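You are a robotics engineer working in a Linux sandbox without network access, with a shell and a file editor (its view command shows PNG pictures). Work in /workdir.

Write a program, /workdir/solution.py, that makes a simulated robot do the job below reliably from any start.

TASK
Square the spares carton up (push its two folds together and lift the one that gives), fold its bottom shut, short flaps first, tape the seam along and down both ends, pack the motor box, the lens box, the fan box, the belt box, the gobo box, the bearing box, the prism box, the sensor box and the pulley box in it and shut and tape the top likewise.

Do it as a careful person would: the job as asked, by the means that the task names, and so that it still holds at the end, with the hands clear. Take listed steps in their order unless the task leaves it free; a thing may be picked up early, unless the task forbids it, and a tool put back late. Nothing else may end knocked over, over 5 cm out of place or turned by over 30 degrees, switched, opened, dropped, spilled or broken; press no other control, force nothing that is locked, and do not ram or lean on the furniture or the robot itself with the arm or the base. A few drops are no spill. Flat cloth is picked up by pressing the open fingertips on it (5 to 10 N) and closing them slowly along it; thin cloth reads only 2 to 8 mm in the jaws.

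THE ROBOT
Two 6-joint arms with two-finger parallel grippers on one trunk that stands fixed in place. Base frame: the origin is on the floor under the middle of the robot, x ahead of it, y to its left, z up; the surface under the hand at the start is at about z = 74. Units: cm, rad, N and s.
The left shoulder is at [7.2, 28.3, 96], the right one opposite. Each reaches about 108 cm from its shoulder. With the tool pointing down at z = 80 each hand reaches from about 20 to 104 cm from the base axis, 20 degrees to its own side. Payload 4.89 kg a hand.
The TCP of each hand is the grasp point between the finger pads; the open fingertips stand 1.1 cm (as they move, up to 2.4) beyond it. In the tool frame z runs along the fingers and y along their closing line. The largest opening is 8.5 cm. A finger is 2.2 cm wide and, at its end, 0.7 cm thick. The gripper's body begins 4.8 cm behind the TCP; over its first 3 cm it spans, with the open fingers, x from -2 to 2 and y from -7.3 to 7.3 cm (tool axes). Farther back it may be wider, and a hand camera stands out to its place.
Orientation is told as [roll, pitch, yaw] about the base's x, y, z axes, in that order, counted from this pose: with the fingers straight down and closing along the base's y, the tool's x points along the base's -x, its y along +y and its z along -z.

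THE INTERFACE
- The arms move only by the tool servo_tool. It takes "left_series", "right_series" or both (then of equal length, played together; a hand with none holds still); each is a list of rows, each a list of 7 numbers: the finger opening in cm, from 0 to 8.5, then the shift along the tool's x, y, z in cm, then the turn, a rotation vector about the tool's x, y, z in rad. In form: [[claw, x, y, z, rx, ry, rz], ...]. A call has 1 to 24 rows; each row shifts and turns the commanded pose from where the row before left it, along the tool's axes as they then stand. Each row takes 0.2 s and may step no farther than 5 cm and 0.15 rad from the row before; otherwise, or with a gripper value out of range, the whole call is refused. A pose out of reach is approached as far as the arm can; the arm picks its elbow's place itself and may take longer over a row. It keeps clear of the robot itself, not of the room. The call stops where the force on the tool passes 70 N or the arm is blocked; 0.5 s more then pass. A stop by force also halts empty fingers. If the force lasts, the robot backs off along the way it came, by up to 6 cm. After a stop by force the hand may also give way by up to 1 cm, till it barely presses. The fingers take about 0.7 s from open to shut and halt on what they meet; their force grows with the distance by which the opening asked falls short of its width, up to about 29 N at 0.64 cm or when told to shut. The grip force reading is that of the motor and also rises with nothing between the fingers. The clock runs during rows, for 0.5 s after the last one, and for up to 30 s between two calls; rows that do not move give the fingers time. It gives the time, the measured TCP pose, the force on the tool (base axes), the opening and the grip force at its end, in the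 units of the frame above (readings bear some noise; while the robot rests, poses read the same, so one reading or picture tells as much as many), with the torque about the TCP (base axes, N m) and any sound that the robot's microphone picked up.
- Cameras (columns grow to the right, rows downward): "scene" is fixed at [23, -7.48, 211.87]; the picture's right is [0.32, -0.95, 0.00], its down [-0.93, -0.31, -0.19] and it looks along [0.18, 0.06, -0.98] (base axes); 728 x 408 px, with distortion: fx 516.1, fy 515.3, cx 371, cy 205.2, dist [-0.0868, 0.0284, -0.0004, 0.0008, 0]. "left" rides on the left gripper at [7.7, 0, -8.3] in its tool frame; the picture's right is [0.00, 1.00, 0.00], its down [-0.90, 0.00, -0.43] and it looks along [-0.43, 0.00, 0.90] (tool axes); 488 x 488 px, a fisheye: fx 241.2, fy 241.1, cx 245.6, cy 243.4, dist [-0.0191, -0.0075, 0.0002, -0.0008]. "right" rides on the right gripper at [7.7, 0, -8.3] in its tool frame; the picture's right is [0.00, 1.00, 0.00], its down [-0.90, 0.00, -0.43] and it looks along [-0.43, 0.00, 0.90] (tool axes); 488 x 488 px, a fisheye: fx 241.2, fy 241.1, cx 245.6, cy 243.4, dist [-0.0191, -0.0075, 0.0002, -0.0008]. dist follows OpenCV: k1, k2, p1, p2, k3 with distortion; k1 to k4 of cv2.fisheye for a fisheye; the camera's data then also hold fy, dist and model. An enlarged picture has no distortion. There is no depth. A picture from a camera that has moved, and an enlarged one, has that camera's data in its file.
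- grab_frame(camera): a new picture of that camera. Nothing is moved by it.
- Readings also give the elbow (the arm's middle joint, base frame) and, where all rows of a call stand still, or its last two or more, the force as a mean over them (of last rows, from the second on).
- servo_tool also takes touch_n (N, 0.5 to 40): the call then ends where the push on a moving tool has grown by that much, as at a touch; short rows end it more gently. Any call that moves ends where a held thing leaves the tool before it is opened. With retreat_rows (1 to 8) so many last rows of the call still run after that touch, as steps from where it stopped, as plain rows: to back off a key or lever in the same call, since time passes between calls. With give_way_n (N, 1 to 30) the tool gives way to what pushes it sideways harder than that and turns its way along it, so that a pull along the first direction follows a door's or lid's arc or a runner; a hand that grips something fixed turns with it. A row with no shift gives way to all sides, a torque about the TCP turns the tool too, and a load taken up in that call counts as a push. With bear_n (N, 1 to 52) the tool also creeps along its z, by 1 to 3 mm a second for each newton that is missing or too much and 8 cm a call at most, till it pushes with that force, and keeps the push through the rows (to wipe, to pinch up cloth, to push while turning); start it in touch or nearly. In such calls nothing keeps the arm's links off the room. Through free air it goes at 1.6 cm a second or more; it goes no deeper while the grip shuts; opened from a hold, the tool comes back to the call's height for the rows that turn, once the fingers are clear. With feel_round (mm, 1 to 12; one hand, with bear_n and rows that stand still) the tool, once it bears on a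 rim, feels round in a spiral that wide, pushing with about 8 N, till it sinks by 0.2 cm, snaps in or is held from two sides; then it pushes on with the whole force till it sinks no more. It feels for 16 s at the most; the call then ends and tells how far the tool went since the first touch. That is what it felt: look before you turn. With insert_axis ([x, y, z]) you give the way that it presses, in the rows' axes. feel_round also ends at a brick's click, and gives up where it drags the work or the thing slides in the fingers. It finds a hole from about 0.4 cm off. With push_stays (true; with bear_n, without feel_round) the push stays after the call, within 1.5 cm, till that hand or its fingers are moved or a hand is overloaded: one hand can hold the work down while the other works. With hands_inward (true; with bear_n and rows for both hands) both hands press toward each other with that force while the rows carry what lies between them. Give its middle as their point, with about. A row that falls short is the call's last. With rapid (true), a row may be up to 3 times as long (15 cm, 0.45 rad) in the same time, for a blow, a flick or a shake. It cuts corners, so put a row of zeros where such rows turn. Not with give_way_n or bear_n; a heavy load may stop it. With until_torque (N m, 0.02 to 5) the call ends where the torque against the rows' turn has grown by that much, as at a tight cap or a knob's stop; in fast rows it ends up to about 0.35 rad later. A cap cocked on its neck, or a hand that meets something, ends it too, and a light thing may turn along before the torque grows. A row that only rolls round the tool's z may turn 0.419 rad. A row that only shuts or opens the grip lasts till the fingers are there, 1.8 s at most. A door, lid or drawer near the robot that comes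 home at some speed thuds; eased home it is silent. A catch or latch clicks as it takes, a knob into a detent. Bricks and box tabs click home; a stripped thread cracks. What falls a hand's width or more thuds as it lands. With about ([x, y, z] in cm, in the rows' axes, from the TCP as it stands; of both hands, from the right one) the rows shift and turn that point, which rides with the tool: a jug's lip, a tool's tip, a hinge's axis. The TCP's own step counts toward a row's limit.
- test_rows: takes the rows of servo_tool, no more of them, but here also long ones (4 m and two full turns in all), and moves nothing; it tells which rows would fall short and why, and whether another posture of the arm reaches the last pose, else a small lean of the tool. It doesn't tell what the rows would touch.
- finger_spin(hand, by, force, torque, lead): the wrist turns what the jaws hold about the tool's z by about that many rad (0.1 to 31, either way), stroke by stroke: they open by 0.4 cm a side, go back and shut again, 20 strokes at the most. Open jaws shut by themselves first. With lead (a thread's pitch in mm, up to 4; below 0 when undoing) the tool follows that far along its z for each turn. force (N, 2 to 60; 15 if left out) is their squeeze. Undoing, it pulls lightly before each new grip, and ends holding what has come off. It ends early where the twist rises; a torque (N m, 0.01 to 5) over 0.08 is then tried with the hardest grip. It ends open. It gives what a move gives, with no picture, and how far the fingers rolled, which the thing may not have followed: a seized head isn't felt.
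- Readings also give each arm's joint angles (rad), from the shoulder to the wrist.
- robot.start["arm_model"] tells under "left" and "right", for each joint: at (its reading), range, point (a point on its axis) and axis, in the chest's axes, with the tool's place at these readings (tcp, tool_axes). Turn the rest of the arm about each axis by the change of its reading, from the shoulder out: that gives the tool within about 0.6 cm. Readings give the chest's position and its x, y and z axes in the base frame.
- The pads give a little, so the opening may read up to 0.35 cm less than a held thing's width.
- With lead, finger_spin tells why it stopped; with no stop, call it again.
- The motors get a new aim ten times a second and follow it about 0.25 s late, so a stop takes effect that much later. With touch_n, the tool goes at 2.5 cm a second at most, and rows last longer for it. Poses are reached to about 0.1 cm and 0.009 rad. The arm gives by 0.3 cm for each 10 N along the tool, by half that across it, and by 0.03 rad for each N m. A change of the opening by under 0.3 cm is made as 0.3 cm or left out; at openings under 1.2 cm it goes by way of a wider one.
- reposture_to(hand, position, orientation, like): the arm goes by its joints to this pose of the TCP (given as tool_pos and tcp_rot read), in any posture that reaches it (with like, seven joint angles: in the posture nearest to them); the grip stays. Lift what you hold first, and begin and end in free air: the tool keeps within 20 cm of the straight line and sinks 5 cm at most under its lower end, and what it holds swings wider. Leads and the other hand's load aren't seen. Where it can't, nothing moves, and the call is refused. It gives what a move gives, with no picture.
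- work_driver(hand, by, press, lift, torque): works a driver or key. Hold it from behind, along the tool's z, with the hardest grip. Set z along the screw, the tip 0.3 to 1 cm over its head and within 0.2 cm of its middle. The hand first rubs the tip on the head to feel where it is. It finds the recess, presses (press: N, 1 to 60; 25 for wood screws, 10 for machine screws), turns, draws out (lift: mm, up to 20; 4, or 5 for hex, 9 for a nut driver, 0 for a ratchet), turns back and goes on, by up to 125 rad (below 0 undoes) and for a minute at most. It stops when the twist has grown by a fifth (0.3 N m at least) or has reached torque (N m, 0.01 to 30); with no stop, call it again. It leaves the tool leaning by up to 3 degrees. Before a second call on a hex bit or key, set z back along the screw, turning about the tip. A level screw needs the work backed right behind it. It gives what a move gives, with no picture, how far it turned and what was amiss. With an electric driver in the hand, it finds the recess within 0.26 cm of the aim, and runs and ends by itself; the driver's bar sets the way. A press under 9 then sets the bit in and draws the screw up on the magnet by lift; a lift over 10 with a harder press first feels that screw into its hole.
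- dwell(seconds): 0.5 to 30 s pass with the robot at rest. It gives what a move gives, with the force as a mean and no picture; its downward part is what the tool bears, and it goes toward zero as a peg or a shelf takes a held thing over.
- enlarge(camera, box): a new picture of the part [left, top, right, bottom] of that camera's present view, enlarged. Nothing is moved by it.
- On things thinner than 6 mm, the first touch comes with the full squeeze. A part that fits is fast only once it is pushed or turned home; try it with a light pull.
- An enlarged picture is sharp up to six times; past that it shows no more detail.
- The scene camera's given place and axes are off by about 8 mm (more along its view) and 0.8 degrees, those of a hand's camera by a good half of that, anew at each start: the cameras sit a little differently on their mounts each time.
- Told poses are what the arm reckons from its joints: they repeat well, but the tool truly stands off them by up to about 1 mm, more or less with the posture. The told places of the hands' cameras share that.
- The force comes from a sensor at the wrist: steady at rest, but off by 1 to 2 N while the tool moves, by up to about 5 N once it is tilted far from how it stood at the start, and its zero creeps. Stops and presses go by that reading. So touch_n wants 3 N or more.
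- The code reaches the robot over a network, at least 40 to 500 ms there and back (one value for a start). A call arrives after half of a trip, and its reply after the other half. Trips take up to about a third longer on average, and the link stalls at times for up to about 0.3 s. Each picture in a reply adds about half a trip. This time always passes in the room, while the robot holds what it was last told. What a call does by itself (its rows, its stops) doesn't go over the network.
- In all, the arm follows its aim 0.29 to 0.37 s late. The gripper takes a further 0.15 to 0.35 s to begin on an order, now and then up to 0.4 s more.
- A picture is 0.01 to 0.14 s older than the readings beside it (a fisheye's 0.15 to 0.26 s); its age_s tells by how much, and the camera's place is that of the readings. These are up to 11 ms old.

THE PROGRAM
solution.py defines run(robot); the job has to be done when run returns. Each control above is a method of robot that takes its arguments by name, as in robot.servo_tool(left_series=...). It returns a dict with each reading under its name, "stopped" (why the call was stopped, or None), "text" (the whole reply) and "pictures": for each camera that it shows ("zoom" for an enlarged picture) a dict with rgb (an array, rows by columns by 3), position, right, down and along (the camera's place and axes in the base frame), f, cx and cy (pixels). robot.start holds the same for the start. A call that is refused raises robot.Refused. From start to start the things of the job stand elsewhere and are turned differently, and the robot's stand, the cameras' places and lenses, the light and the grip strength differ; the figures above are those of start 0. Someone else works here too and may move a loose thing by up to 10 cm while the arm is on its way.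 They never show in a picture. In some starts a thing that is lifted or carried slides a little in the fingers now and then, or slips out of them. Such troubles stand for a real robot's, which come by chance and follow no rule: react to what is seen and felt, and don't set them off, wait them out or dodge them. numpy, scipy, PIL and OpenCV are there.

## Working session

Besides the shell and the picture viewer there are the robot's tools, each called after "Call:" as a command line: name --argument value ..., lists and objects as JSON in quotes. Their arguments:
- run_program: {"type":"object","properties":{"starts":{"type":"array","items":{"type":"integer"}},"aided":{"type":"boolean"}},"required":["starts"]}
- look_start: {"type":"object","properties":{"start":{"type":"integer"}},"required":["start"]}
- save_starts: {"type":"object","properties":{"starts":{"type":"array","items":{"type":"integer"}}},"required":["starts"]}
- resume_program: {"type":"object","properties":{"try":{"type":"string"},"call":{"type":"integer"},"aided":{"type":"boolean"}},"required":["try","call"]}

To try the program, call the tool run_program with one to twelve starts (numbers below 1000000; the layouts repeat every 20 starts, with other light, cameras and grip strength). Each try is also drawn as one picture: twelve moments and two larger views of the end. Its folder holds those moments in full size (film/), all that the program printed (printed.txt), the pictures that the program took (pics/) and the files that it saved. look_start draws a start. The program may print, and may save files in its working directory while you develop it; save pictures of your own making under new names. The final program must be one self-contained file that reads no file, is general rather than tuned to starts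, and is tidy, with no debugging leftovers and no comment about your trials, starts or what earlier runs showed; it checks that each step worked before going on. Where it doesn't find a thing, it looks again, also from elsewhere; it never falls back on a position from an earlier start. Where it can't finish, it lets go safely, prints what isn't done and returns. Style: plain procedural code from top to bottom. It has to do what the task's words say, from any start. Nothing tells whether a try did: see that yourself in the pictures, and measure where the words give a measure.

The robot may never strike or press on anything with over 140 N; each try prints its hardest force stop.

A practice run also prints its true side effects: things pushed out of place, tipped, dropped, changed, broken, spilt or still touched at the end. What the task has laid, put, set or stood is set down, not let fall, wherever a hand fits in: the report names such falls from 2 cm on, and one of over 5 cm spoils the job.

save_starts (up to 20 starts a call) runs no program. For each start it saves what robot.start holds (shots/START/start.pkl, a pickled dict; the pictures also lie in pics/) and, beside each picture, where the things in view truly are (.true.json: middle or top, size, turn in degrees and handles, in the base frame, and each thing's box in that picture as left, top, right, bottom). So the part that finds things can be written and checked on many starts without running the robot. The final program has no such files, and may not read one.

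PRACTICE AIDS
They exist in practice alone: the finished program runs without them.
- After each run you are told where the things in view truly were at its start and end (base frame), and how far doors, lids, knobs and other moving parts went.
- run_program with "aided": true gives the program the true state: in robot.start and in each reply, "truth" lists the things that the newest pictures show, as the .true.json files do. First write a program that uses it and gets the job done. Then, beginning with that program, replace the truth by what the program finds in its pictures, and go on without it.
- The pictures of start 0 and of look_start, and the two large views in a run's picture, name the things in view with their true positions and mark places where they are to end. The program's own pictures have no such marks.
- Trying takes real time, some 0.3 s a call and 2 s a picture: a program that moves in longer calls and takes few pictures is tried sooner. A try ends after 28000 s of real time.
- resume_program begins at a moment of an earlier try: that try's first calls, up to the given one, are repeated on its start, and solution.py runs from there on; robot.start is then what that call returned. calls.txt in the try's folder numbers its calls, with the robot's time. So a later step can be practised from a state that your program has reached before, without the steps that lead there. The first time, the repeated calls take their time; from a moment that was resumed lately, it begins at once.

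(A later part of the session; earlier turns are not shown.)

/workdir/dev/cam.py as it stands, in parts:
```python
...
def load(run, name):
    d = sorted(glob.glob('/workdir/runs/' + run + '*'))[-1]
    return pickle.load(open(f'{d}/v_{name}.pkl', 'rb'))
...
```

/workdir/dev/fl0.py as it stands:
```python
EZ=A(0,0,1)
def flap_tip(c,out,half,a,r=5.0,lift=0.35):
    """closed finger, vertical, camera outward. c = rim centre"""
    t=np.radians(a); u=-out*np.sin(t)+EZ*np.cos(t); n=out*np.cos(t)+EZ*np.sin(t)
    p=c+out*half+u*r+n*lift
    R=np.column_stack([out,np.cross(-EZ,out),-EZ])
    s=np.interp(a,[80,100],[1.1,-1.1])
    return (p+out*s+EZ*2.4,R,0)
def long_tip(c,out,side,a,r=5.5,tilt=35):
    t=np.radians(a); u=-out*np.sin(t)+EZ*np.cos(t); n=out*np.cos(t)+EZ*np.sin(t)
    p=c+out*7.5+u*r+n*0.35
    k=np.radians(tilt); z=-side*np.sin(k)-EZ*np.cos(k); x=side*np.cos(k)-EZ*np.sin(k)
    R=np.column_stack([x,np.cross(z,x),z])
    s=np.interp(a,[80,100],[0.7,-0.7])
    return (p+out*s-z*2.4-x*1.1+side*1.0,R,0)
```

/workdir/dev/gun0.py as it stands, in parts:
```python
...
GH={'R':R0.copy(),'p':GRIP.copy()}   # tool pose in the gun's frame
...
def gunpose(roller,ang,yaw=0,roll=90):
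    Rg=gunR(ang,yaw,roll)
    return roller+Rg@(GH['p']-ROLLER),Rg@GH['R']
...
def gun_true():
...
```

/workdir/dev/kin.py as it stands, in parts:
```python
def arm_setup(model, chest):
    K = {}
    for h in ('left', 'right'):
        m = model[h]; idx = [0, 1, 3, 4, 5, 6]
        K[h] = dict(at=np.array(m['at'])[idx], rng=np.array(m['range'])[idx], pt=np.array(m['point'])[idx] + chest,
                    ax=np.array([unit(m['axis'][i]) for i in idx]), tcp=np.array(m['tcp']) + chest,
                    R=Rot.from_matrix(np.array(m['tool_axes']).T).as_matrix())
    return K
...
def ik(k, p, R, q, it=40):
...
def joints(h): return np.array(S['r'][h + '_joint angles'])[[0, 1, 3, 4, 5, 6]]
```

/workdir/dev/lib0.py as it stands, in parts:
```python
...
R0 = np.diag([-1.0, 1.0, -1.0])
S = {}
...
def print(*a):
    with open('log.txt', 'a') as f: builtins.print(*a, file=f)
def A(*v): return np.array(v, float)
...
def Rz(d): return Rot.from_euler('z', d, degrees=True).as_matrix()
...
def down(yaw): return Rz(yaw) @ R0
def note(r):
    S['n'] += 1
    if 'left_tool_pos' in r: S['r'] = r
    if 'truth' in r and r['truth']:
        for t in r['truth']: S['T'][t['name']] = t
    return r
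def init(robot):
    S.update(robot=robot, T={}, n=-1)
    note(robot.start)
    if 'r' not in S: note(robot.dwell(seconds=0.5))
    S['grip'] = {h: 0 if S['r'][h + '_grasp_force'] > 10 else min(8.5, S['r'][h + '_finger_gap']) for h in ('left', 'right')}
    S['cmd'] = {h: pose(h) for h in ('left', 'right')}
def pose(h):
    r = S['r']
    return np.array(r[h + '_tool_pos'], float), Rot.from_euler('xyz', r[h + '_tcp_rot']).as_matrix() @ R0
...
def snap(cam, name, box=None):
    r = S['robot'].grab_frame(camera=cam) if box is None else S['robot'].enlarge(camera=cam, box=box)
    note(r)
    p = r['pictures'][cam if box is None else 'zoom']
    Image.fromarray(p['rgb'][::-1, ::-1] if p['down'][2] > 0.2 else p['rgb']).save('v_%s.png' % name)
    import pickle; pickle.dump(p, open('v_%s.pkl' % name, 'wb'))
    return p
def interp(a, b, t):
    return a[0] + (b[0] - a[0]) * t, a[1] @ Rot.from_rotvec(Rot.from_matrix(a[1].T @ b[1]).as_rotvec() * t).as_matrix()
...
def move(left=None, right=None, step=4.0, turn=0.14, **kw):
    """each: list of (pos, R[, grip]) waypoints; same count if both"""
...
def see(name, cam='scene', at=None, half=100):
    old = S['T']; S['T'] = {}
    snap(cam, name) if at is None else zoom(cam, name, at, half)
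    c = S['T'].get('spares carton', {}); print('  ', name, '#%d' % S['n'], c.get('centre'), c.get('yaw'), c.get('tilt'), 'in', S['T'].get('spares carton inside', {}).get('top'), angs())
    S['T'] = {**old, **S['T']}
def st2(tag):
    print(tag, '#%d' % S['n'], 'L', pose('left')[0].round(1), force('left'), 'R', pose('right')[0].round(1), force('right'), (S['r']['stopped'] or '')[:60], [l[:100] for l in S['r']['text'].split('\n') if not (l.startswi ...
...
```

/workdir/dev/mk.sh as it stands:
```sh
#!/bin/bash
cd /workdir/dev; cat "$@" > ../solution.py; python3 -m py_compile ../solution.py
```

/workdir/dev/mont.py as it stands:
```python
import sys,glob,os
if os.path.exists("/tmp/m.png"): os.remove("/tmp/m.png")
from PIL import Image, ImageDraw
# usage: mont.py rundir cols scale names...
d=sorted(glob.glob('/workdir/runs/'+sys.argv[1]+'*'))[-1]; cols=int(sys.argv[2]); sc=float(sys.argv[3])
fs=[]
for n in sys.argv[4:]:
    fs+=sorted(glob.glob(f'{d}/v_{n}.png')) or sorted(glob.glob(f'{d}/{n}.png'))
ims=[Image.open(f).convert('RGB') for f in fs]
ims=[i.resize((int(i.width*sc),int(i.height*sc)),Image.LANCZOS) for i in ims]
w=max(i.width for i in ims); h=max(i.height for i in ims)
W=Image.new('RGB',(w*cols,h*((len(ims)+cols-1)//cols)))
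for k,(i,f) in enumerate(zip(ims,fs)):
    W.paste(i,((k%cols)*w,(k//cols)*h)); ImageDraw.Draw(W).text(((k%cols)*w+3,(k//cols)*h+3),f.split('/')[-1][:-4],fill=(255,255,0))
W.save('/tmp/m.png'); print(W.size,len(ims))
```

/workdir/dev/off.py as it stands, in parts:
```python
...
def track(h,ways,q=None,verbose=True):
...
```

Call:
resume_program --try "020_start0" --call 82 --aided true

```text
start 0: the program ran to its end; ended at 211 s after 24 calls; force stops 0; side effects: sp carton back bottom is still touched; sp carton front bottom is still touched; sp gun is still touched; picture: runs/027_start0/film.png
truly, at the start (base frame, cm): spares carton middle [46.0, -9.5, 74.2], turned -90.0 degrees; motor box middle [63.1, 11.8, 75.8], turned 100.0 degrees; spares carton inside top [41.8, -9.5, 81.8], turned -90.0 degrees; lens box middle [52.2, 30.8, 75.6], turned 163.0 degrees; fan box middle [35.6, 8.6, 75.2], turned 57.0 degrees; belt box middle [70.4, 11.7, 75.1], turned 138.0 degrees; gobo box middle [49.8, 12.4, 75.0], turned -85.0 degrees; bearing box middle [64.1, -5.2, 75.4], turned -148.0 degrees; prism box middle [38.6, 20.4, 75.5], turned 104.0 degrees; sensor box middle [62.1, 26.1, 75.0], turned 176.0 degrees; pulley box middle [48.8, 21.8, 75.3], turned -110.0 degrees; spares carton back top flap middle [54.6, -24.5, 75.1], turned to 0.0 degrees (shut 90.0, open 0.0); carton leaflet middle [88.9, -15.0, 87.3], turned -90.0 degrees; spares carton front top flap middle [54.6, -9.5, 74.2], turned to 0.0 degrees (shut 90.0, open 0.0); spares carton left top flap middle [54.2, -6.0, 74.8], turned to 0.0 degrees (shut 90.0, open 0.0); spares carton back wall middle [46.0, -24.5, 75.1], turned to 178.0 degrees (shut 90.0, open 0.0)
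truly, at the end (base frame, cm): spares carton middle [43.7, -20.4, 86.4], turned -53.0 degrees; motor box middle [63.1, 11.8, 75.8], turned 100.0 degrees; spares carton inside top [49.9, -15.8, 90.6], turned -53.0 degrees; lens box middle [52.2, 30.8, 75.6], turned 163.0 degrees; fan box middle [35.5, 10.9, 75.2], turned 71.0 degrees; belt box middle [70.4, 11.7, 75.1], turned 138.0 degrees; gobo box middle [49.8, 12.4, 75.0], turned -85.0 degrees; bearing box middle [64.1, -5.2, 75.4], turned -148.0 degrees; prism box middle [38.6, 20.4, 75.5], turned 104.0 degrees; sensor box middle [62.1, 26.1, 75.0], turned 176.0 degrees; pulley box middle [48.8, 21.8, 75.3], turned -110.0 degrees; spares carton left bottom flap middle [45.5, -10.2, 90.8], turned to 90.2 degrees (shut 90.0, open 0.0); red tape gun middle [65.9, -41.6, 99.9], turned 106.0 degrees; spares carton left wall middle [43.3, -7.1, 86.4], turned to 87.9 degrees (shut 90.0, open 0.0); spares carton front bottom flap middle [46.8, -18.1, 91.2], turned to 90.3 degrees (shut 90.0, open 0.0); spares carton back bottom flap middle [53.3, -13.9, 91.2], turned to 90.3 degrees (shut 90.0, open 0.0)
truly, parts that move: spares carton back top flap turns from 90 (shut) to 0 (open) degrees: 0 at the start, 0 to 0 on the way, 0 at the end; spares carton front top flap turns from 90 (shut) to 0 (open) degrees: 0 at the start, 0 to 0 on the way, 0 at the end; spares carton left top flap turns from 90 (shut) to 0 (open) degrees: 0 at the start, 0 to 0 on the way, -0 at the end; spares carton back wall turns from 90 (shut) to 0 (open) degrees: 178 at the start, 91 to 178 on the way, 92.1 at the end; spares carton back bottom flap turns from 90 (shut) to 0 (open) degrees: 53.3 at the start, 53.2 to 90.3 on the way, 90.3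 at the end; spares carton front bottom flap turns from 90 (shut) to 0 (open) degrees: 53.3 at the start, 53.1 to 90.3 on the way, 90.3 at the end; spares carton left bottom flap turns from 90 (shut) to 0 (open) degrees: 90.2 at the start, 90.2 to 90.2 on the way, 90.2 at the end; spares carton right bottom flap turns from 90 (shut) to 0 (open) degrees: 89.8 at the start, 89 to 90.2 on the way, 90.2 at the end
```

```bash
cd /workdir; cat runs/027*/log.txt; tail -1 runs/027*/calls.txt; cd dev; python3 mont.py 027 2 0.9 moved g1
```

```text
clamp #3 L [46.8 10.5 87. ] [-0.2 10.7  2.6] R [ 48.7 -16.3  87. ] [ 1.1 -9.2 -2.2]  
up #4 L [46.8 10.5 87.9] [-0.4 11.2  1.5] R [ 48.8 -16.3  88. ] [  1.6 -10.8  -2.7]  
down #9 L [42.4 -5.  87. ] [-5.3  7.2  6.5] R [ 57.8 -27.   87.2] [ 4.3 -6.7  1.4]  
   moved #12 [43.8, -20.4, 86.4] -53.0 90 in [49.9, -15.8, 90.6] bbf=53.2 lbf=90.2 lw=87.9 rbf=89.0 rw=87.9
hold #14 L [ 46.  -10.3  92.8] [-0.9 -0.1 16.4] R [ 50. -48. 100.] [ 0.8  0.2 -0.4]  
   held #15 [43.7, -20.4, 86.4] -53.0 90 in [49.9, -15.8, 90.6] bbf=90.3 bw=92.1 fbf=90.3 lbf=90.2 lw=87.9 rbf=90.2
down #16 r [ 45.49 -48.82  76.64] F [ 1.  -0.3  0.3] T [0.05 0.14 0.05] gap 5.88 0.1  
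grip #17 r [ 45.49 -48.85  76.82] F [ 0.8 -0.2  4.1] T [-0.13  0.02 -0.1 ] gap 2.2 28.9  
raise #18 r [ 46.48 -48.46  82.74] F [-0.5  0.  -4.9] T [-0.12  0.19 -0.06] gap 2.2 29.1  
raise #19 r [ 49.29 -48.63  87.72] F [-0.9 -1.1 -4.4] T [-0.08  0.13 -0.26] gap 2.2 28.6  
raise #20 r [ 53.34 -49.27  91.07] F [-0.4 -1.  -3.2] T [ 0.24  0.01 -0.13] gap 2.2 29.1  
raise #21 r [ 58.05 -50.28  93.03] F [-0.7 -1.6  2.5] T [ 0.25 -0.35 -0.13] gap 2.2 28.9  
lifted #22 L [ 46.  -10.3  92.8] [-1.6  0.1 17.3] R [ 67.8 -50.2 100. ] [-1.1 -2.  -6.4]  
there #23 L [ 46.  -10.3  92.8] [-1.   0.6 16.8] R [ 64.6 -40.8 104.6] [-0.5 -3.6 -5.9]  
   g1 #24 [43.7, -20.4, 86.4] -53.0 90 in [49.9, -15.8, 90.6] bbf=90.3 bw=92.1 fbf=90.3 lbf=90.2 lw=87.9
   gun slip [-0.02  1.93  0.19] grip at [-4.6  -1.67 -0.06] roller [ 61.55 -37.62  86.03]
106 210.9 s grab_frame
(1310, 367) 2
```

View /tmp/m.png

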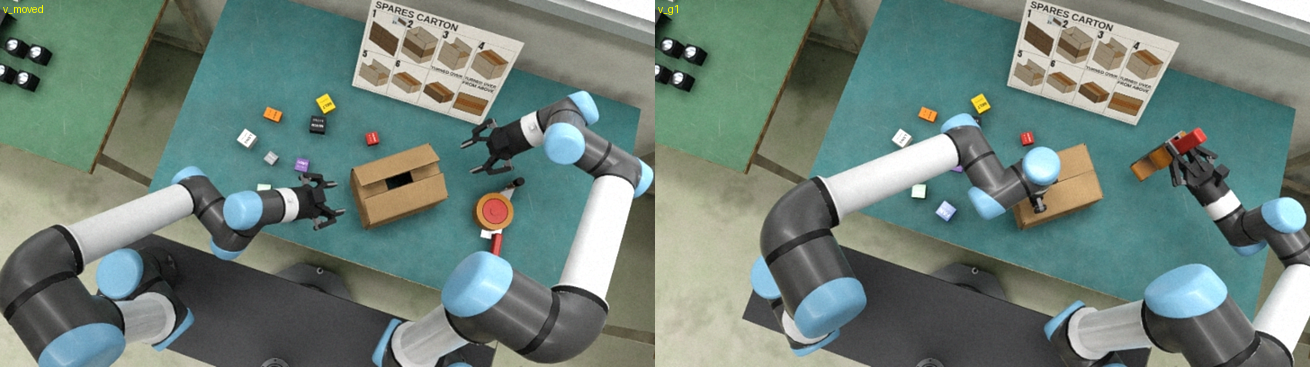

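```bash
cd /workdir/dev; cat > o1.py <<'EOF'
exec(open('/workdir/dev/off.py').read())
EZ=A(0,0,1)
q=A(-0.679, 0.848, 1.093, 0.37, 0.675, -0.002)
Y=-55; ex=Rz(Y)@A(1,0,0); c=A(50,-16,91.5)
a=gunpose(A(62,-42,86),90,-30); b=gunpose(c+ex*17-EZ*5,100,Y)
G=lambda s,z,ang: gunpose(c+ex*s+EZ*z,ang,Y)
q=track('right',[a]+[interp(a,b,t) for t in (.25,.5,.75,1)]+[G(12.5,-5,115),G(6,1,90),G(-11,1,30)],q)
EOF
python3 o1.py
cat > e9.py <<'EOF'
def run(robot):
    init(robot)
    print(S['r']['right_joint angles'])
    Y=-55; ex=Rz(Y)@A(1,0,0); c=A(50,-16,91.5)
    a=pose('right'); b=gunpose(c+ex*17-EZ*5,100,Y)
    rows=[[0]+list(a[1].T@(b[0]-a[0]))+list(Rot.from_matrix(a[1].T@b[1]).as_rotvec())]
    print(robot.test_rows(right_series=rows)['text'])
EOF
./mk.sh lib0.py fl0.py gun0.py e9.py
```

```text
r [ 65. -43. 105.] q [-0.71  0.41  1.71  0.55  0.18  0.  ] ok jump 0.09 w1 [ 45. -74. 115.] w2 [ 53. -64. 115.] w3 [ 58. -56. 105.] low 101
r [ 65. -41. 105.] q [-0.68  0.36  1.79  0.44  0.05 -0.09] ok jump 0.09 w1 [ 44. -72. 114.] w2 [ 52. -62. 114.] w3 [ 56. -53. 104.] low 104
r [ 64. -39. 104.] q [-0.65  0.24  1.96  0.74 -0.09  0.19] ok jump 0.63 w1 [ 40. -67. 114.] w2 [ 47. -57. 114.] w3 [ 55. -50. 104.] low 104
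r [ 64. -37. 104.] q [-0.6   0.18  2.04  0.68 -0.25  0.16] ok jump 0.08 w1 [ 38. -64. 114.] w2 [ 46. -53. 114.] w3 [ 53. -47. 104.] low 104
r [ 64. -35. 104.] q [-0.54  0.12  2.11  0.66 -0.42  0.17] ok jump 0.09 w1 [ 37. -60. 114.] w2 [ 44. -49. 114.] w3 [ 52. -43. 104.] low 104
r [ 64. -35. 102.] q [-0.54  0.16  2.14  0.73 -0.42  0.44] ok jump 0.07 w1 [ 37. -60. 112.] w2 [ 44. -49. 112.] w3 [ 52. -43. 102.] low 102
r [ 56. -24. 111.] q [-0.31 -0.2   2.21  0.43 -0.65  0.  ] ok jump 0.05 w1 [ 32. -50. 121.] w2 [ 36. -37. 121.] w3 [ 44. -32. 111.] low 103
r [ 36.   5. 105.] q [ 0.88  0.01  2.21  0.65 -1.84 -1.05] ok jump 0.08 w1 [ 26. -17. 115.] w2 [ 16.  -9. 115.] w3 [ 24.  -3. 105.] low 105
```

Call:
resume_program --try "027_start0" --call 106

```text
start 0: the program ran to its end; ended at 211 s after 1 calls; force stops 0; side effects: sp carton back bottom is still touched; sp carton front bottom is still touched; sp gun is still touched; picture: runs/028_start0/film.png
truly, at the start (base frame, cm): spares carton middle [46.0, -9.5, 74.2], turned -90.0 degrees; motor box middle [63.1, 11.8, 75.8], turned 100.0 degrees; spares carton inside top [41.8, -9.5, 81.8], turned -90.0 degrees; lens box middle [52.2, 30.8, 75.6], turned 163.0 degrees; fan box middle [35.6, 8.6, 75.2], turned 57.0 degrees; belt box middle [70.4, 11.7, 75.1], turned 138.0 degrees; gobo box middle [49.8, 12.4, 75.0], turned -85.0 degrees; bearing box middle [64.1, -5.2, 75.4], turned -148.0 degrees; prism box middle [38.6, 20.4, 75.5], turned 104.0 degrees; sensor box middle [62.1, 26.1, 75.0], turned 176.0 degrees; pulley box middle [48.8, 21.8, 75.3], turned -110.0 degrees; spares carton back top flap middle [54.6, -24.5, 75.1], turned to 0.0 degrees (shut 90.0, open 0.0); carton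 leaflet middle [88.9, -15.0, 87.3], turned -90.0 degrees; spares carton front top flap middle [54.6, -9.5, 74.2], turned to 0.0 degrees (shut 90.0, open 0.0); spares carton left top flap middle [54.2, -6.0, 74.8], turned to 0.0 degrees (shut 90.0, open 0.0); spares carton back wall middle [46.0, -24.5, 75.1], turned to 178.0 degrees (shut 90.0, open 0.0)
truly, at the end (base frame, cm): spares carton middle [43.7, -20.4, 86.4], turned -53.0 degrees; motor box middle [63.1, 11.8, 75.8], turned 100.0 degrees; spares carton inside top [49.9, -15.8, 90.6], turned -53.0 degrees; lens box middle [52.2, 30.8, 75.6], turned 163.0 degrees; fan box middle [35.5, 10.9, 75.2], turned 71.0 degrees; belt box middle [70.4, 11.7, 75.1], turned 138.0 degrees; gobo box middle [49.8, 12.4, 75.0], turned -85.0 degrees; bearing box middle [64.1, -5.2, 75.4], turned -148.0 degrees; prism box middle [38.6, 20.4, 75.5], turned 104.0 degrees; sensor box middle [62.1, 26.1, 75.0], turned 176.0 degrees; pulley box middle [48.8, 21.8, 75.3], turned -110.0 degrees; spares carton left bottom flap middle [45.5, -10.2, 90.8], turned to 90.2 degrees (shut 90.0, open 0.0); red tape gun middle [65.9, -41.6, 99.9], turned 106.0 degrees; spares carton left wall middle [43.3, -7.1, 86.4], turned to 87.9 degrees (shut 90.0, open 0.0); spares carton front bottom flap middle [46.8, -18.1, 91.2], turned to 90.3 degrees (shut 90.0, open 0.0); spares carton back bottom flap middle [53.3, -13.9, 91.2], turned to 90.3 degrees (shut 90.0, open 0.0)
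truly, parts that move: spares carton back top flap turns from 90 (shut) to 0 (open) degrees: 0 at the start, 0 to 0 on the way, 0 at the end; spares carton front top flap turns from 90 (shut) to 0 (open) degrees: 0 at the start, 0 to 0.3 on the way, 0.3 at the end; spares carton left top flap turns from 90 (shut) to 0 (open) degrees: 0 at the start, 0 to 0 on the way, -0 at the end; spares carton back wall turns from 90 (shut) to 0 (open) degrees: 178 at the start, 91 to 178 on the way, 92.1 at the end; spares carton back bottom flap turns from 90 (shut) to 0 (open) degrees: 53.3 at the start, 53.2 to 90.3 on the way, 90.3 at the end; spares carton front bottom flap turns from 90 (shut) to 0 (open) degrees: 53.3 at the start, 53.1 to 90.3 on the way, 90.3 at the end; spares carton left bottom flap turns from 90 (shut) to 0 (open) degrees: 90.2 at the start, 90.2 to 90.2 on the way, 90.2 at the end; spares carton right bottom flap turns from 90 (shut) to 0 (open) degrees: 89.8 at the start, 89 to 90.2 on the way, 90.1 at the end
```

```bash
cd /workdir; cat runs/028*/log.txt
```

```text
[-0.675, 0.367, 0.0, 1.785, 0.312, 0.012, -0.213]
every row is in reach
```

```bash
cd /workdir/dev
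cat >> kin.py <<'EOF'
def by_joints(h, p, R, seed):
    if 'K' not in S: S['K'] = arm_setup(S['robot'].start.get('arm_model') or S['model'], np.array(S['r']['chest position']))
    q, ok = ik(S['K'][h], p, R, seed)
    r = note(S['robot'].reposture_to(hand=h, position=list(map(float, p)), orientation=list(map(float, Rot.from_matrix(R @ R0).as_euler('xyz'))), like=list(map(float, np.insert(q, 2, 0)))))
    S['cmd'][h] = pose(h); print('   joints', q, ok, joints(h), [l[:200] for l in r['text'].split('\n') if l.split(':')[0] not in r])
EOF
python3 - <<'EOF'
import pickle
st=pickle.load(open('/workdir/shots/0/start.pkl','rb'))
open('/workdir/dev/model0.py','w').write("S['model']=%r\n"%st['arm_model'])
EOF
cat > e7.py <<'EOF'
def run(robot):
    init(robot)
    c=A(49.9,-15.8,91.5); Y=-54; ex=Rz(Y)@A(1,0,0); ey=np.cross(EZ,ex)
    GH['p']=A(-4.65,-1.67,-0.08)
    def G(s,z,ang): return gunpose(c+ex*s+EZ*z,ang,Y)
    def rep(tag,pic=False):
        st2(tag)
        if pic: see(tag,'scene',c,80); gun_true()
    RL=down(Y)
    by_joints('right',*G(15,-5,115),A(-0.54,0.16,2.14,0.73,-0.42,0.44)); rep('ready')
    move(right=G(11.9,-5,115),step=0.5); rep('in')
    move(right=G(11.9,0,115),step=0.5); rep('up')
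    move(right=[G(11.35+np.interp(a,[0,90],[0.55,0.9])*np.cos(np.radians(a)),0.9*np.sin(np.radians(a)),115-a*25/90) for a in (30,60,90)]+[G(6,0.9,90)],step=0.5); rep('top')
    move(left=[(c-ex*7+EZ*8,RL),(c-ex*7+ey*16+EZ*12,RL)]); rep('away')
    move(right=[G(3,0.8,70),G(0,0.7,50),G(-3,0.7,30)],step=1.5,turn=0.08); rep('lean')
    move(right=G(-10,0.7,30),step=1); rep('end')
    move(left=[(c+ex*5+ey*15+EZ*12,RL),(c+ex*5+EZ*8,RL)])
    move(left=[(c+ex*5+EZ*2,RL),(c+ex*5+EZ*0.8,RL)],step=1.5); rep('hold',1)
    for a in (0,30,60,90):
        r=0.6; t=np.radians(a)
        move(right=G(-11.35-r*np.sin(t),r*np.cos(t),30-a/9),step=0.5); rep('c%d'%a)
    for z in (-1,-3,-5):
        move(right=G(-11.95,z,20),step=0.5); rep('z%d'%z,z==-5)
    for a in (30,35,40,45,50,55,60):
        move(right=G(-11.95,-5,a),turn=0.04); rep('a%d'%a,a==60)
    move(right=G(-14,-5,50),step=0.5); rep('off'); move(right=G(-18,-5,50),step=0.5); rep('off2',1)
    snap('left','l')
EOF
./mk.sh lib0.py kin.py model0.py fl0.py gun0.py e7.py
```

```text
(no output)
```

Call:
resume_program --try "027_start0" --call 106 --aided true

```text
start 0: the program crashed; ended at 211 s after 1 calls; force stops 0; side effects: sp carton back bottom is still touched; sp carton front bottom is still touched; sp gun is still touched; picture: runs/029_start0/film.png
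truly, at the start (base frame, cm): spares carton middle [46.0, -9.5, 74.2], turned -90.0 degrees; motor box middle [63.1, 11.8, 75.8], turned 100.0 degrees; spares carton inside top [41.8, -9.5, 81.8], turned -90.0 degrees; lens box middle [52.2, 30.8, 75.6], turned 163.0 degrees; fan box middle [35.6, 8.6, 75.2], turned 57.0 degrees; belt box middle [70.4, 11.7, 75.1], turned 138.0 degrees; gobo box middle [49.8, 12.4, 75.0], turned -85.0 degrees; bearing box middle [64.1, -5.2, 75.4], turned -148.0 degrees; prism box middle [38.6, 20.4, 75.5], turned 104.0 degrees; sensor box middle [62.1, 26.1, 75.0], turned 176.0 degrees; pulley box middle [48.8, 21.8, 75.3], turned -110.0 degrees; spares carton back top flap middle [54.6, -24.5, 75.1], turned to 0.0 degrees (shut 90.0, open 0.0); carton leaflet middle [88.9, -15.0, 87.3], turned -90.0 degrees; spares carton front top flap middle [54.6, -9.5, 74.2], turned to 0.0 degrees (shut 90.0, open 0.0); spares carton left top flap middle [54.2, -6.0, 74.8], turned to 0.0 degrees (shut 90.0, open 0.0); spares carton back wall middle [46.0, -24.5, 75.1], turned to 178.0 degrees (shut 90.0, open 0.0)
truly, at the end (base frame, cm): spares carton middle [43.7, -20.4, 86.4], turned -53.0 degrees; motor box middle [63.1, 11.8, 75.8], turned 100.0 degrees; spares carton inside top [49.9, -15.8, 90.6], turned -53.0 degrees; lens box middle [52.2, 30.8, 75.6], turned 163.0 degrees; fan box middle [35.5, 10.9, 75.2], turned 71.0 degrees; belt box middle [70.4, 11.7, 75.1], turned 138.0 degrees; gobo box middle [49.8, 12.4, 75.0], turned -85.0 degrees; bearing box middle [64.1, -5.2, 75.4], turned -148.0 degrees; prism box middle [38.6, 20.4, 75.5], turned 104.0 degrees; sensor box middle [62.1, 26.1, 75.0], turned 176.0 degrees;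 pulley box middle [48.8, 21.8, 75.3], turned -110.0 degrees; spares carton left bottom flap middle [45.5, -10.2, 90.8], turned to 90.2 degrees (shut 90.0, open 0.0); red tape gun middle [65.9, -41.6, 99.9], turned 106.0 degrees; spares carton left wall middle [43.3, -7.1, 86.4], turned to 87.9 degrees (shut 90.0, open 0.0); spares carton front bottom flap middle [46.8, -18.1, 91.2], turned to 90.3 degrees (shut 90.0, open 0.0); spares carton back bottom flap middle [53.3, -13.9, 91.2], turned to 90.3 degrees (shut 90.0, open 0.0)
truly, parts that move: spares carton back top flap turns from 90 (shut) to 0 (open) degrees: 0 at the start, 0 to 0 on the way, 0 at the end; spares carton front top flap turns from 90 (shut) to 0 (open) degrees: 0 at the start, 0 to 0 on the way, 0 at the end; spares carton left top flap turns from 90 (shut) to 0 (open) degrees: 0 at the start, 0 to 0 on the way, 0 at the end; spares carton back wall turns from 90 (shut) to 0 (open) degrees: 178 at the start, 178 to 178 on the way, 178 at the end; spares carton left bottom flap turns from 90 (shut) to 0 (open) degrees: 90.2 at the start, 90.2 to 90.2 on the way, 90.2 at the end; spares carton left wall turns from 90 (shut) to 0 (open) degrees: 87.9 at the start, 87.9 to 87.9 on the way, 87.9 at the end; spares carton front bottom flap turns from 90 (shut) to 0 (open) degrees: 90.3 at the start, 90.3 to 90.3 on the way, 90.3 at the end; spares carton back bottom flap turns from 90 (shut) to 0 (open) degrees: 90.3 at the start, 90.3 to 90.3 on the way, 90.3 at the end
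Traceback (most recent call last):
  File "solution.py", line 254, in run
    by_joints('right',*G(15,-5,115),A(-0.54,0.16,2.14,0.73,-0.42,0.44)); rep('ready')
    ~~~~~~~~~^^^^^^^^^^^^^^^^^^^^^^^^^^^^^^^^^^^^^^^^^^^^^^^^^^^^^^^^^^
  File "solution.py", line 192, in by_joints
    r = note(S['robot'].reposture_to(hand=h, position=list(map(float, p)), orientation=list(map(float, Rot.from_matrix(R @ R0).as_euler('xyz'))), like=list(map(float, np.insert(q, 2, 0)))))
             ~~~~~~~~~~~~~~~~~~~~~~~^^^^^^^^^^^^^^^^^^^^^^^^^^^^^^^^^^^^^^^^^^^^^^^^^^^^^^^^^^^^^^^^^^^^^^^^^^^^^^^^^^^^^^^^^^^^^^^^^^^^^^^^^^^^^^^^^^^^^^^^^^^^^^^^^^^^^^^^^^^^^^^^^^^^^^^^
Refused: it found no way there; nothing moved
```

```bash
cd /workdir; cat runs/029*/log.txt; tail -1 runs/029*/calls.txt; cd dev; python3 mont.py 029 2 0.9 z-5 a60 off2 l
```

```text
106 210.9 s grab_framecat: 'runs/029*/log.txt': No such file or directory
Traceback (most recent call last):
  File "/workdir/dev/mont.py", line 11, in <module>
    w=max(i.width for i in ims); h=max(i.height for i in ims)
ValueError: max() iterable argument is empty
```

View /tmp/m.png

```text
The path /tmp/m.png does not exist. Please provide a valid path.
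```

```bash
cd /workdir/dev; cat > e9.py <<'EOF'
def run(robot):
    init(robot)
    c=A(49.9,-15.8,91.5); Y=-54; ex=Rz(Y)@A(1,0,0)
    def G(s,z,ang): return gunpose(c+ex*s+EZ*z,ang,Y)
    def t(tag,P,seed):
        try: by_joints('right',*P,seed); st2(tag); return True
        except robot.Refused as e: print(tag,'refused',e)
    fw=A(-0.54,0.16,2.14,0.73,-0.42,0.0); bk=A(-0.679, 0.848, 1.093, 0.37, 0.675, -0.002)
    t('s17',G(17,-5,90),fw)
    t('s22',G(22,0,90),fw)
    t('back',gunpose(A(62,-48,82),90,0),bk)
    t('s22b',G(22,0,90),fw)
    t('s17b',G(17,-5,90),fw)
    t('s15',G(15,-5,115),fw)
    t('back',gunpose(A(62,-48,82),90,0),bk)
    t('far',gunpose(A(55,-40,88),90,-65),fw)
    t('back',gunpose(A(62,-48,88),90,0),bk)
    see('x'); gun_true()
EOF
./mk.sh lib0.py kin.py model0.py fl0.py gun0.py e9.py
```

```text
(no output)
```

Call:
resume_program --try "027_start0" --call 106 --aided true

```text
start 0: the program ran to its end; ended at 220 s after 10 calls; force stops 0; side effects: sp carton back bottom is still touched; sp carton front bottom is still touched; sp gun is still touched; picture: runs/030_start0/film.png
truly, at the start (base frame, cm): spares carton middle [46.0, -9.5, 74.2], turned -90.0 degrees; motor box middle [63.1, 11.8, 75.8], turned 100.0 degrees; spares carton inside top [41.8, -9.5, 81.8], turned -90.0 degrees; lens box middle [52.2, 30.8, 75.6], turned 163.0 degrees; fan box middle [35.6, 8.6, 75.2], turned 57.0 degrees; belt box middle [70.4, 11.7, 75.1], turned 138.0 degrees; gobo box middle [49.8, 12.4, 75.0], turned -85.0 degrees; bearing box middle [64.1, -5.2, 75.4], turned -148.0 degrees; prism box middle [38.6, 20.4, 75.5], turned 104.0 degrees; sensor box middle [62.1, 26.1, 75.0], turned 176.0 degrees; pulley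 box middle [48.8, 21.8, 75.3], turned -110.0 degrees; spares carton back top flap middle [54.6, -24.5, 75.1], turned to 0.0 degrees (shut 90.0, open 0.0); carton leaflet middle [88.9, -15.0, 87.3], turned -90.0 degrees; spares carton front top flap middle [54.6, -9.5, 74.2], turned to 0.0 degrees (shut 90.0, open 0.0); spares carton left top flap middle [54.2, -6.0, 74.8], turned to 0.0 degrees (shut 90.0, open 0.0); spares carton back wall middle [46.0, -24.5, 75.1], turned to 178.0 degrees (shut 90.0, open 0.0)
truly, at the end (base frame, cm): spares carton middle [43.7, -20.4, 86.4], turned -53.0 degrees; motor box middle [63.1, 11.8, 75.8], turned 100.0 degrees; spares carton inside top [49.9, -15.8, 90.6], turned -53.0 degrees; lens box middle [52.2, 30.8, 75.6], turned 163.0 degrees; fan box middle [35.5, 10.9, 75.2], turned 71.0 degrees; belt box middle [70.4, 11.7, 75.1], turned 138.0 degrees; gobo box middle [49.8, 12.4, 75.0], turned -85.0 degrees; bearing box middle [64.1, -5.2, 75.4], turned -148.0 degrees; prism box middle [38.6, 20.4, 75.5], turned 104.0 degrees; sensor box middle [62.1, 26.1, 75.0], turned 176.0 degrees; pulley box middle [48.8, 21.8, 75.3], turned -110.0 degrees; spares carton left bottom flap middle [45.5, -10.2, 90.8], turned to 90.2 degrees (shut 90.0, open 0.0); red tape gun middle [67.2, -47.6, 102.0], turned 86.0 degrees; spares carton left wall middle [43.4, -7.0, 86.4], turned to 87.9 degrees (shut 90.0, open 0.0); spares carton front bottom flap middle [46.8, -18.1, 91.2], turned to 90.3 degrees (shut 90.0, open 0.0); spares carton back bottom flap middle [53.3, -13.9, 91.2], turned to 90.3 degrees (shut 90.0, open 0.0)
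truly, parts that move: spares carton back top flap turns from 90 (shut) to 0 (open) degrees: 0 at the start, 0 to 0 on the way, 0 at the end; spares carton front top flap turns from 90 (shut) to 0 (open) degrees: 0 at the start, 0 to 0 on the way, 0 at the end; spares carton left top flap turns from 90 (shut) to 0 (open) degrees: 0 at the start, 0 to 0 on the way, 0 at the end; spares carton back wall turns from 90 (shut) to 0 (open) degrees: 178 at the start, 178 to 178 on the way, 178 at the end; spares carton left bottom flap turns from 90 (shut) to 0 (open) degrees: 90.2 at the start, 90.2 to 90.2 on the way, 90.2 at the end; spares carton left wall turns from 90 (shut) to 0 (open) degrees: 87.9 at the start, 87.9 to 87.9 on the way, 87.9 at the end; spares carton front bottom flap turns from 90 (shut) to 0 (open) degrees: 90.3 at the start, 90.3 to 90.3 on the way, 90.3 at the end; spares carton back bottom flap turns from 90 (shut) to 0 (open) degrees: 90.3 at the start, 90.3 to 90.3 on the way, 90.3 at the end
solution.py:253: UserWarning: Gimbal lock detected. Setting third angle to zero since it is not possible to uniquely determine all angles.
  t('s17',G(17,-5,90),fw)
solution.py:254: UserWarning: Gimbal lock detected. Setting third angle to zero since it is not possible to uniquely determine all angles.
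  t('s22',G(22,0,90),fw)
solution.py:255: UserWarning: Gimbal lock detected. Setting third angle to zero since it is not possible to uniquely determine all angles.
  t('back',gunpose(A(62,-48,82),90,0),bk)
solution.py:256: UserWarning: Gimbal lock detected. Setting third angle to zero since it is not possible to uniquely determine all angles.
  t('s22b',G(22,0,90),fw)
solution.py:257: UserWarning: Gimbal lock detected. Setting third angle to zero since it is not possible to uniquely determine all angles.
  t('s17b',G(17,-5,90),fw)
solution.py:259: UserWarning: Gimbal lock detected. Setting third angle to zero since it is not possible to uniquely determine all angles.
  t('back',gunpose(A(62,-48,82),90,0),bk)
solution.py:260: UserWarning: Gimbal lock detected. Setting third angle to zero since it is not possible to uniquely determine all angles.
  t('far',gunpose(A(55,-40,88),90,-65),fw)
solution.py:261: UserWarning: Gimbal lock detected. Setting third angle to zero since it is not possible to uniquely determine all angles.
  t('back',gunpose(A(62,-48,88),90,0),bk)
```

```bash
cd /workdir; cat runs/030*/log.txt
```

```text
s17 refused it found no way there; nothing moved
s22 refused it found no way there; nothing moved
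back refused it found no way there; nothing moved
s22b refused it found no way there; nothing moved
s17b refused it found no way there; nothing moved
   joints [-0.55  0.21  2.07  0.71 -0.39  0.44] True [-0.55  0.21  2.07  0.7  -0.39  0.43] []
s15 #1 L [ 46.  -10.3  92.8] [-1.   0.2 17. ] R [ 65.4 -36.6 102. ] [ 0.6 -3.4 -5.3]  
   joints [-0.67  0.76  1.23  0.42  0.67 -0.  ] True [-0.67  0.76  1.23  0.42  0.67  0.  ] []
back #2 L [ 46.  -10.3  92.8] [-1.4  0.6 17. ] R [ 65.4 -47.6 100.7] [-0.7 -1.8 -6.8]  
   joints [-0.82 -0.11  2.27  0.58 -0.31  0.  ] True [-0.82 -0.12  2.27  0.58 -0.32 -0.  ] []
far #3 L [ 46.  -10.3  92.8] [-1.1  0.7 16.7] R [ 56.7 -43.  106.7] [ 0.7 -3.3 -5.2]  
   joints [-0.67  0.71  1.16  0.3   0.67 -0.  ] True [-0.67  0.71  1.16  0.3   0.67  0.  ] []
back #4 L [ 46.  -10.3  92.8] [-1.2  1.3 17.4] R [ 65.4 -47.7 106.7] [-0.5 -1.9 -6.4]  
   x #5 [43.7, -20.4, 86.4] -53.0 90 in [49.9, -15.8, 90.6] bbf=90.3 fbf=90.3 lbf=90.2 lw=87.9
   gun slip [-0.28  2.14  0.19] grip at [-4.69 -1.73 -0.11] roller [ 62.19 -47.11  87.85]
```

```bash
cd /workdir/dev; python3 - <<'EOF'
s=open('e7.py').read()
s=s.replace("    by_joints('right',*G(15,-5,115)","    move(right=gunpose(A(62,-44,86),90,-10))\n    by_joints('right',*G(15,-5,115)")
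open('e7.py','w').write(s)
EOF
./mk.sh lib0.py kin.py model0.py fl0.py gun0.py e7.py
```

```text
(no output)
```

Call:
resume_program --try "027_start0" --call 106 --aided true

```text
start 0: the program ran to its end; ended at 268 s after 33 calls; force stops 0; side effects: sp carton back bottom is still touched; sp carton front bottom is still touched; sp gun is still touched; picture: runs/031_start0/film.png
truly, at the start (base frame, cm): spares carton middle [46.0, -9.5, 74.2], turned -90.0 degrees; motor box middle [63.1, 11.8, 75.8], turned 100.0 degrees; spares carton inside top [41.8, -9.5, 81.8], turned -90.0 degrees; lens box middle [52.2, 30.8, 75.6], turned 163.0 degrees; fan box middle [35.6, 8.6, 75.2], turned 57.0 degrees; belt box middle [70.4, 11.7, 75.1], turned 138.0 degrees; gobo box middle [49.8, 12.4, 75.0], turned -85.0 degrees; bearing box middle [64.1, -5.2, 75.4], turned -148.0 degrees; prism box middle [38.6, 20.4, 75.5], turned 104.0 degrees; sensor box middle [62.1, 26.1, 75.0], turned 176.0 degrees; pulley box middle [48.8, 21.8, 75.3], turned -110.0 degrees; spares carton back top flap middle [54.6, -24.5, 75.1], turned to 0.0 degrees (shut 90.0, open 0.0); carton leaflet middle [88.9, -15.0, 87.3], turned -90.0 degrees; spares carton front top flap middle [54.6, -9.5, 74.2], turned to 0.0 degrees (shut 90.0, open 0.0); spares carton left top flap middle [54.2, -6.0, 74.8], turned to 0.0 degrees (shut 90.0, open 0.0); spares carton back wall middle [46.0, -24.5, 75.1], turned to 178.0 degrees (shut 90.0, open 0.0)
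truly, at the end (base frame, cm): spares carton middle [43.8, -20.4, 86.4], turned -53.0 degrees; motor box middle [63.1, 11.8, 75.8], turned 100.0 degrees; spares carton inside top [49.9, -15.8, 90.6], turned -53.0 degrees; lens box middle [52.2, 30.8, 75.6], turned 163.0 degrees; belt box middle [70.4, 11.7, 75.1], turned 138.0 degrees; gobo box middle [49.8, 12.4, 75.0], turned -85.0 degrees; bearing box middle [64.1, -5.2, 75.4], turned -148.0 degrees; prism box middle [38.6, 20.4, 75.5], turned 104.0 degrees; sensor box middle [62.1, 26.1, 75.0], turned 176.0 degrees; pulley box middle [48.8, 21.8, 75.3], turned -110.0 degrees; spares carton right bottom flap middle [54.6, -21.9, 90.8], turned to 90.0 degrees (shut 90.0, open 0.0); spares carton back bottom flap middle [53.3, -14.0, 91.2], turned to 90.3 degrees (shut 90.0, open 0.0); spares carton front bottom flap middle [46.8, -18.2, 91.2], turned to 90.3 degrees (shut 90.0, open 0.0); red tape gun middle [35.9, 3.1, 100.7], turned -55.0 degrees; spares carton right wall middle [56.8, -25.0, 86.4], turned to 87.9 degrees (shut 90.0, open 0.0); spares carton back wall middle [56.4, -11.7, 86.4], turned to 92.1 degrees (shut 90.0, open 0.0)
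truly, parts that move: spares carton back top flap turns from 90 (shut) to 0 (open) degrees: 0 at the start, 0 to 0 on the way, 0 at the end; spares carton front top flap turns from 90 (shut) to 0 (open) degrees: 0 at the start, 0 to 0 on the way, 0 at the end; spares carton left top flap turns from 90 (shut) to 0 (open) degrees: 0 at the start, 0 to 0 on the way, 0 at the end; spares carton back wall turns from 90 (shut) to 0 (open) degrees: 178 at the start, 92.1 to 178 on the way, 92.1 at the end; spares carton left bottom flap turns from 90 (shut) to 0 (open) degrees: 90.2 at the start, 90.2 to 90.2 on the way, 90.2 at the end; spares carton left wall turns from 90 (shut) to 0 (open) degrees: 87.9 at the start, 87.9 to 87.9 on the way, 87.9 at the end; spares carton front bottom flap turns from 90 (shut) to 0 (open) degrees: 90.3 at the start, 90.3 to 90.3 on the way, 90.3 at the end; spares carton back bottom flap turns from 90 (shut) to 0 (open) degrees: 90.3 at the start, 90.3 to 90.3 on the way, 90.3 at the end
```

```bash
cd /workdir; cat runs/031*/log.txt; tail -1 runs/031*/calls.txt; cd dev; python3 mont.py 031 2 0.9 z-5 a60 off2 l
```

```text
   joints [-0.56  0.2   2.07  0.71 -0.38  0.44] True [-0.56  0.21  2.07  0.7  -0.39  0.43] []
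ready #2 L [ 46.  -10.3  92.8] [-1.1  0.3 17. ] R [ 65.3 -36.8 102.1] [-0.3 -2.9 -5.9]  
in #3 L [ 46.  -10.3  92.8] [-1.5  1.3 17.4] R [ 63.6 -34.4 102.2] [ 2.7 -7.8 -5.7]  
up #4 L [ 46.  -10.3  92.8] [-1.5  1.  17.2] R [ 63.4 -34.4 107.1] [ 2.3 -6.5 -6. ]  ['heard: rip, rip']
top #6 L [ 46.  -10.3  92.8] [-1.5  0.9 17.1] R [ 55.4 -23.4 111.3] [ 0.4 -3.6 -3.1]  ['heard: rip']
away #7 L [ 58.8  -0.7 102.8] [ 0.2  0.2 -0.1] R [ 55.4 -23.4 111.3] [ 0.7 -3.6 -1.9]  
lean #8 L [ 58.8  -0.7 102.8] [-0.1  0.4 -0.1] R [ 39.5  -1.5 104.7] [ 0.9 -3.3 -2.8]  ['heard: rip, rip, rip']
end #9 L [ 58.8  -0.7 102.8] [0.  0.4 0. ] R [ 35.3   4.1 104.6] [ 0.6 -3.9 -3.4]  ['heard: rip']
hold #11 L [ 52.8 -19.7  92.8] [-3.7  5.3 24.8] R [ 35.3   4.1 104.7] [ 0.3 -3.  -3.5]  
   hold #13 [43.7, -20.4, 86.4] -53.0 90 in [49.9, -15.8, 90.6] bbf=90.3 fbf=90.3 rbf=90.0 rw=87.9
   gun slip [ 0.   -0.46  1.01] grip at [-4.57 -1.66 -0.07] roller [43.83 -7.85 92.6 ]
c0 #14 L [ 52.8 -19.7  92.8] [-3.8  5.1 25. ] R [ 34.5   5.2 104.5] [ 0.  -4.1 -5.8]  
c30 #15 L [ 52.8 -19.7  92.8] [-3.5  5.1 25. ] R [ 33.9   6.  103.6] [ 0.8 -3.8 -5.8]  
c60 #16 L [ 52.8 -19.7  92.8] [-3.5  5.  24.7] R [ 33.4   6.7 102.5] [ 0.2 -3.5 -5.6]  
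c90 #17 L [ 52.8 -19.7  92.8] [-3.6  4.7 24.9] R [ 33.    7.3 101.3] [ 0.6 -3.  -5.4]  
z-1 #18 L [ 52.8 -19.7  92.8] [-3.8  4.8 25. ] R [ 33.    7.3 100.2] [ 0.2 -3.4 -5.8]  
z-3 #19 L [ 52.8 -19.7  92.8] [-3.4  4.7 24.8] R [33.   7.3 98.2] [-0.2 -3.7 -5.3]  
z-5 #20 L [ 52.8 -19.7  92.8] [-3.5  4.8 24.9] R [33.   7.3 96.2] [-0.2 -3.5 -5.3]  
   z-5 #21 [43.8, -20.4, 86.4] -53.0 90 in [49.9, -15.8, 90.6] bbf=90.3 fbf=90.3 rbf=90.0 rw=87.9
   gun slip [-0.7  -0.84  0.3 ] grip at [-4.56 -1.69 -0.14] roller [42.19 -6.12 86.43]
a30 #22 L [ 52.8 -19.8  92.8] [-3.3  5.  24.9] R [34.2  5.8 98.9] [-0.6 -3.  -6.2]  
a35 #23 L [ 52.8 -19.8  92.8] [-3.4  4.4 24.8] R [ 34.8   4.8 100.1] [-0.6 -2.6 -5.9]  
a40 #24 L [ 52.8 -19.8  92.8] [-3.2  4.4 24.4] R [ 35.6   3.9 101.3] [-1.  -1.7 -6.1]  
a45 #25 L [ 52.8 -19.8  92.8] [-3.3  4.5 24.8] R [ 36.3   2.7 102.3] [-0.3 -2.9 -5.9]  
a50 #26 L [ 52.8 -19.8  92.8] [-3.2  4.3 24.6] R [ 37.2   1.6 103.2] [-2.  -1.5 -5.6]  
a55 #27 L [ 52.8 -19.8  92.8] [-3.1  4.  24.7] R [ 38.    0.4 104. ] [-0.5 -1.4 -6.4]  ['heard: snap']
a60 #28 L [ 52.8 -19.8  92.8] [-3.1  3.9 24.8] R [ 38.9  -0.8 104.6] [-2.1  0.1 -5.4]  
   a60 #29 [43.8, -20.4, 86.4] -53.0 90 in [49.9, -15.8, 90.6] bbf=90.3 fbf=90.3 rbf=90.0 rw=87.9
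   gun slip [-0.36 -1.15 -0.76] grip at [-4.56 -1.66 -0.11] roller [41.9  -5.61 86.43]
off #30 L [ 52.8 -19.8  92.8] [-3.1  3.9 24.7] R [ 35.9   3.3 103.2] [ 0.2 -3.1 -5.7]  
off2 #31 L [ 52.8 -19.8  92.8] [-2.9  3.6 24.7] R [ 33.6   6.5 103.2] [-0.1 -3.4 -5.7]  
   off2 #32 [43.8, -20.4, 86.4] -53.0 90 in [49.9, -15.8, 90.6] bbf=90.3 fbf=90.3 rbf=90.0 rw=87.9
   gun slip [ 0.66 -0.9  -0.51] grip at [-4.55 -1.65 -0.06] roller [38.69 -0.89 86.47]
139 268.1 s grab_frame
(1310, 878) 4
```

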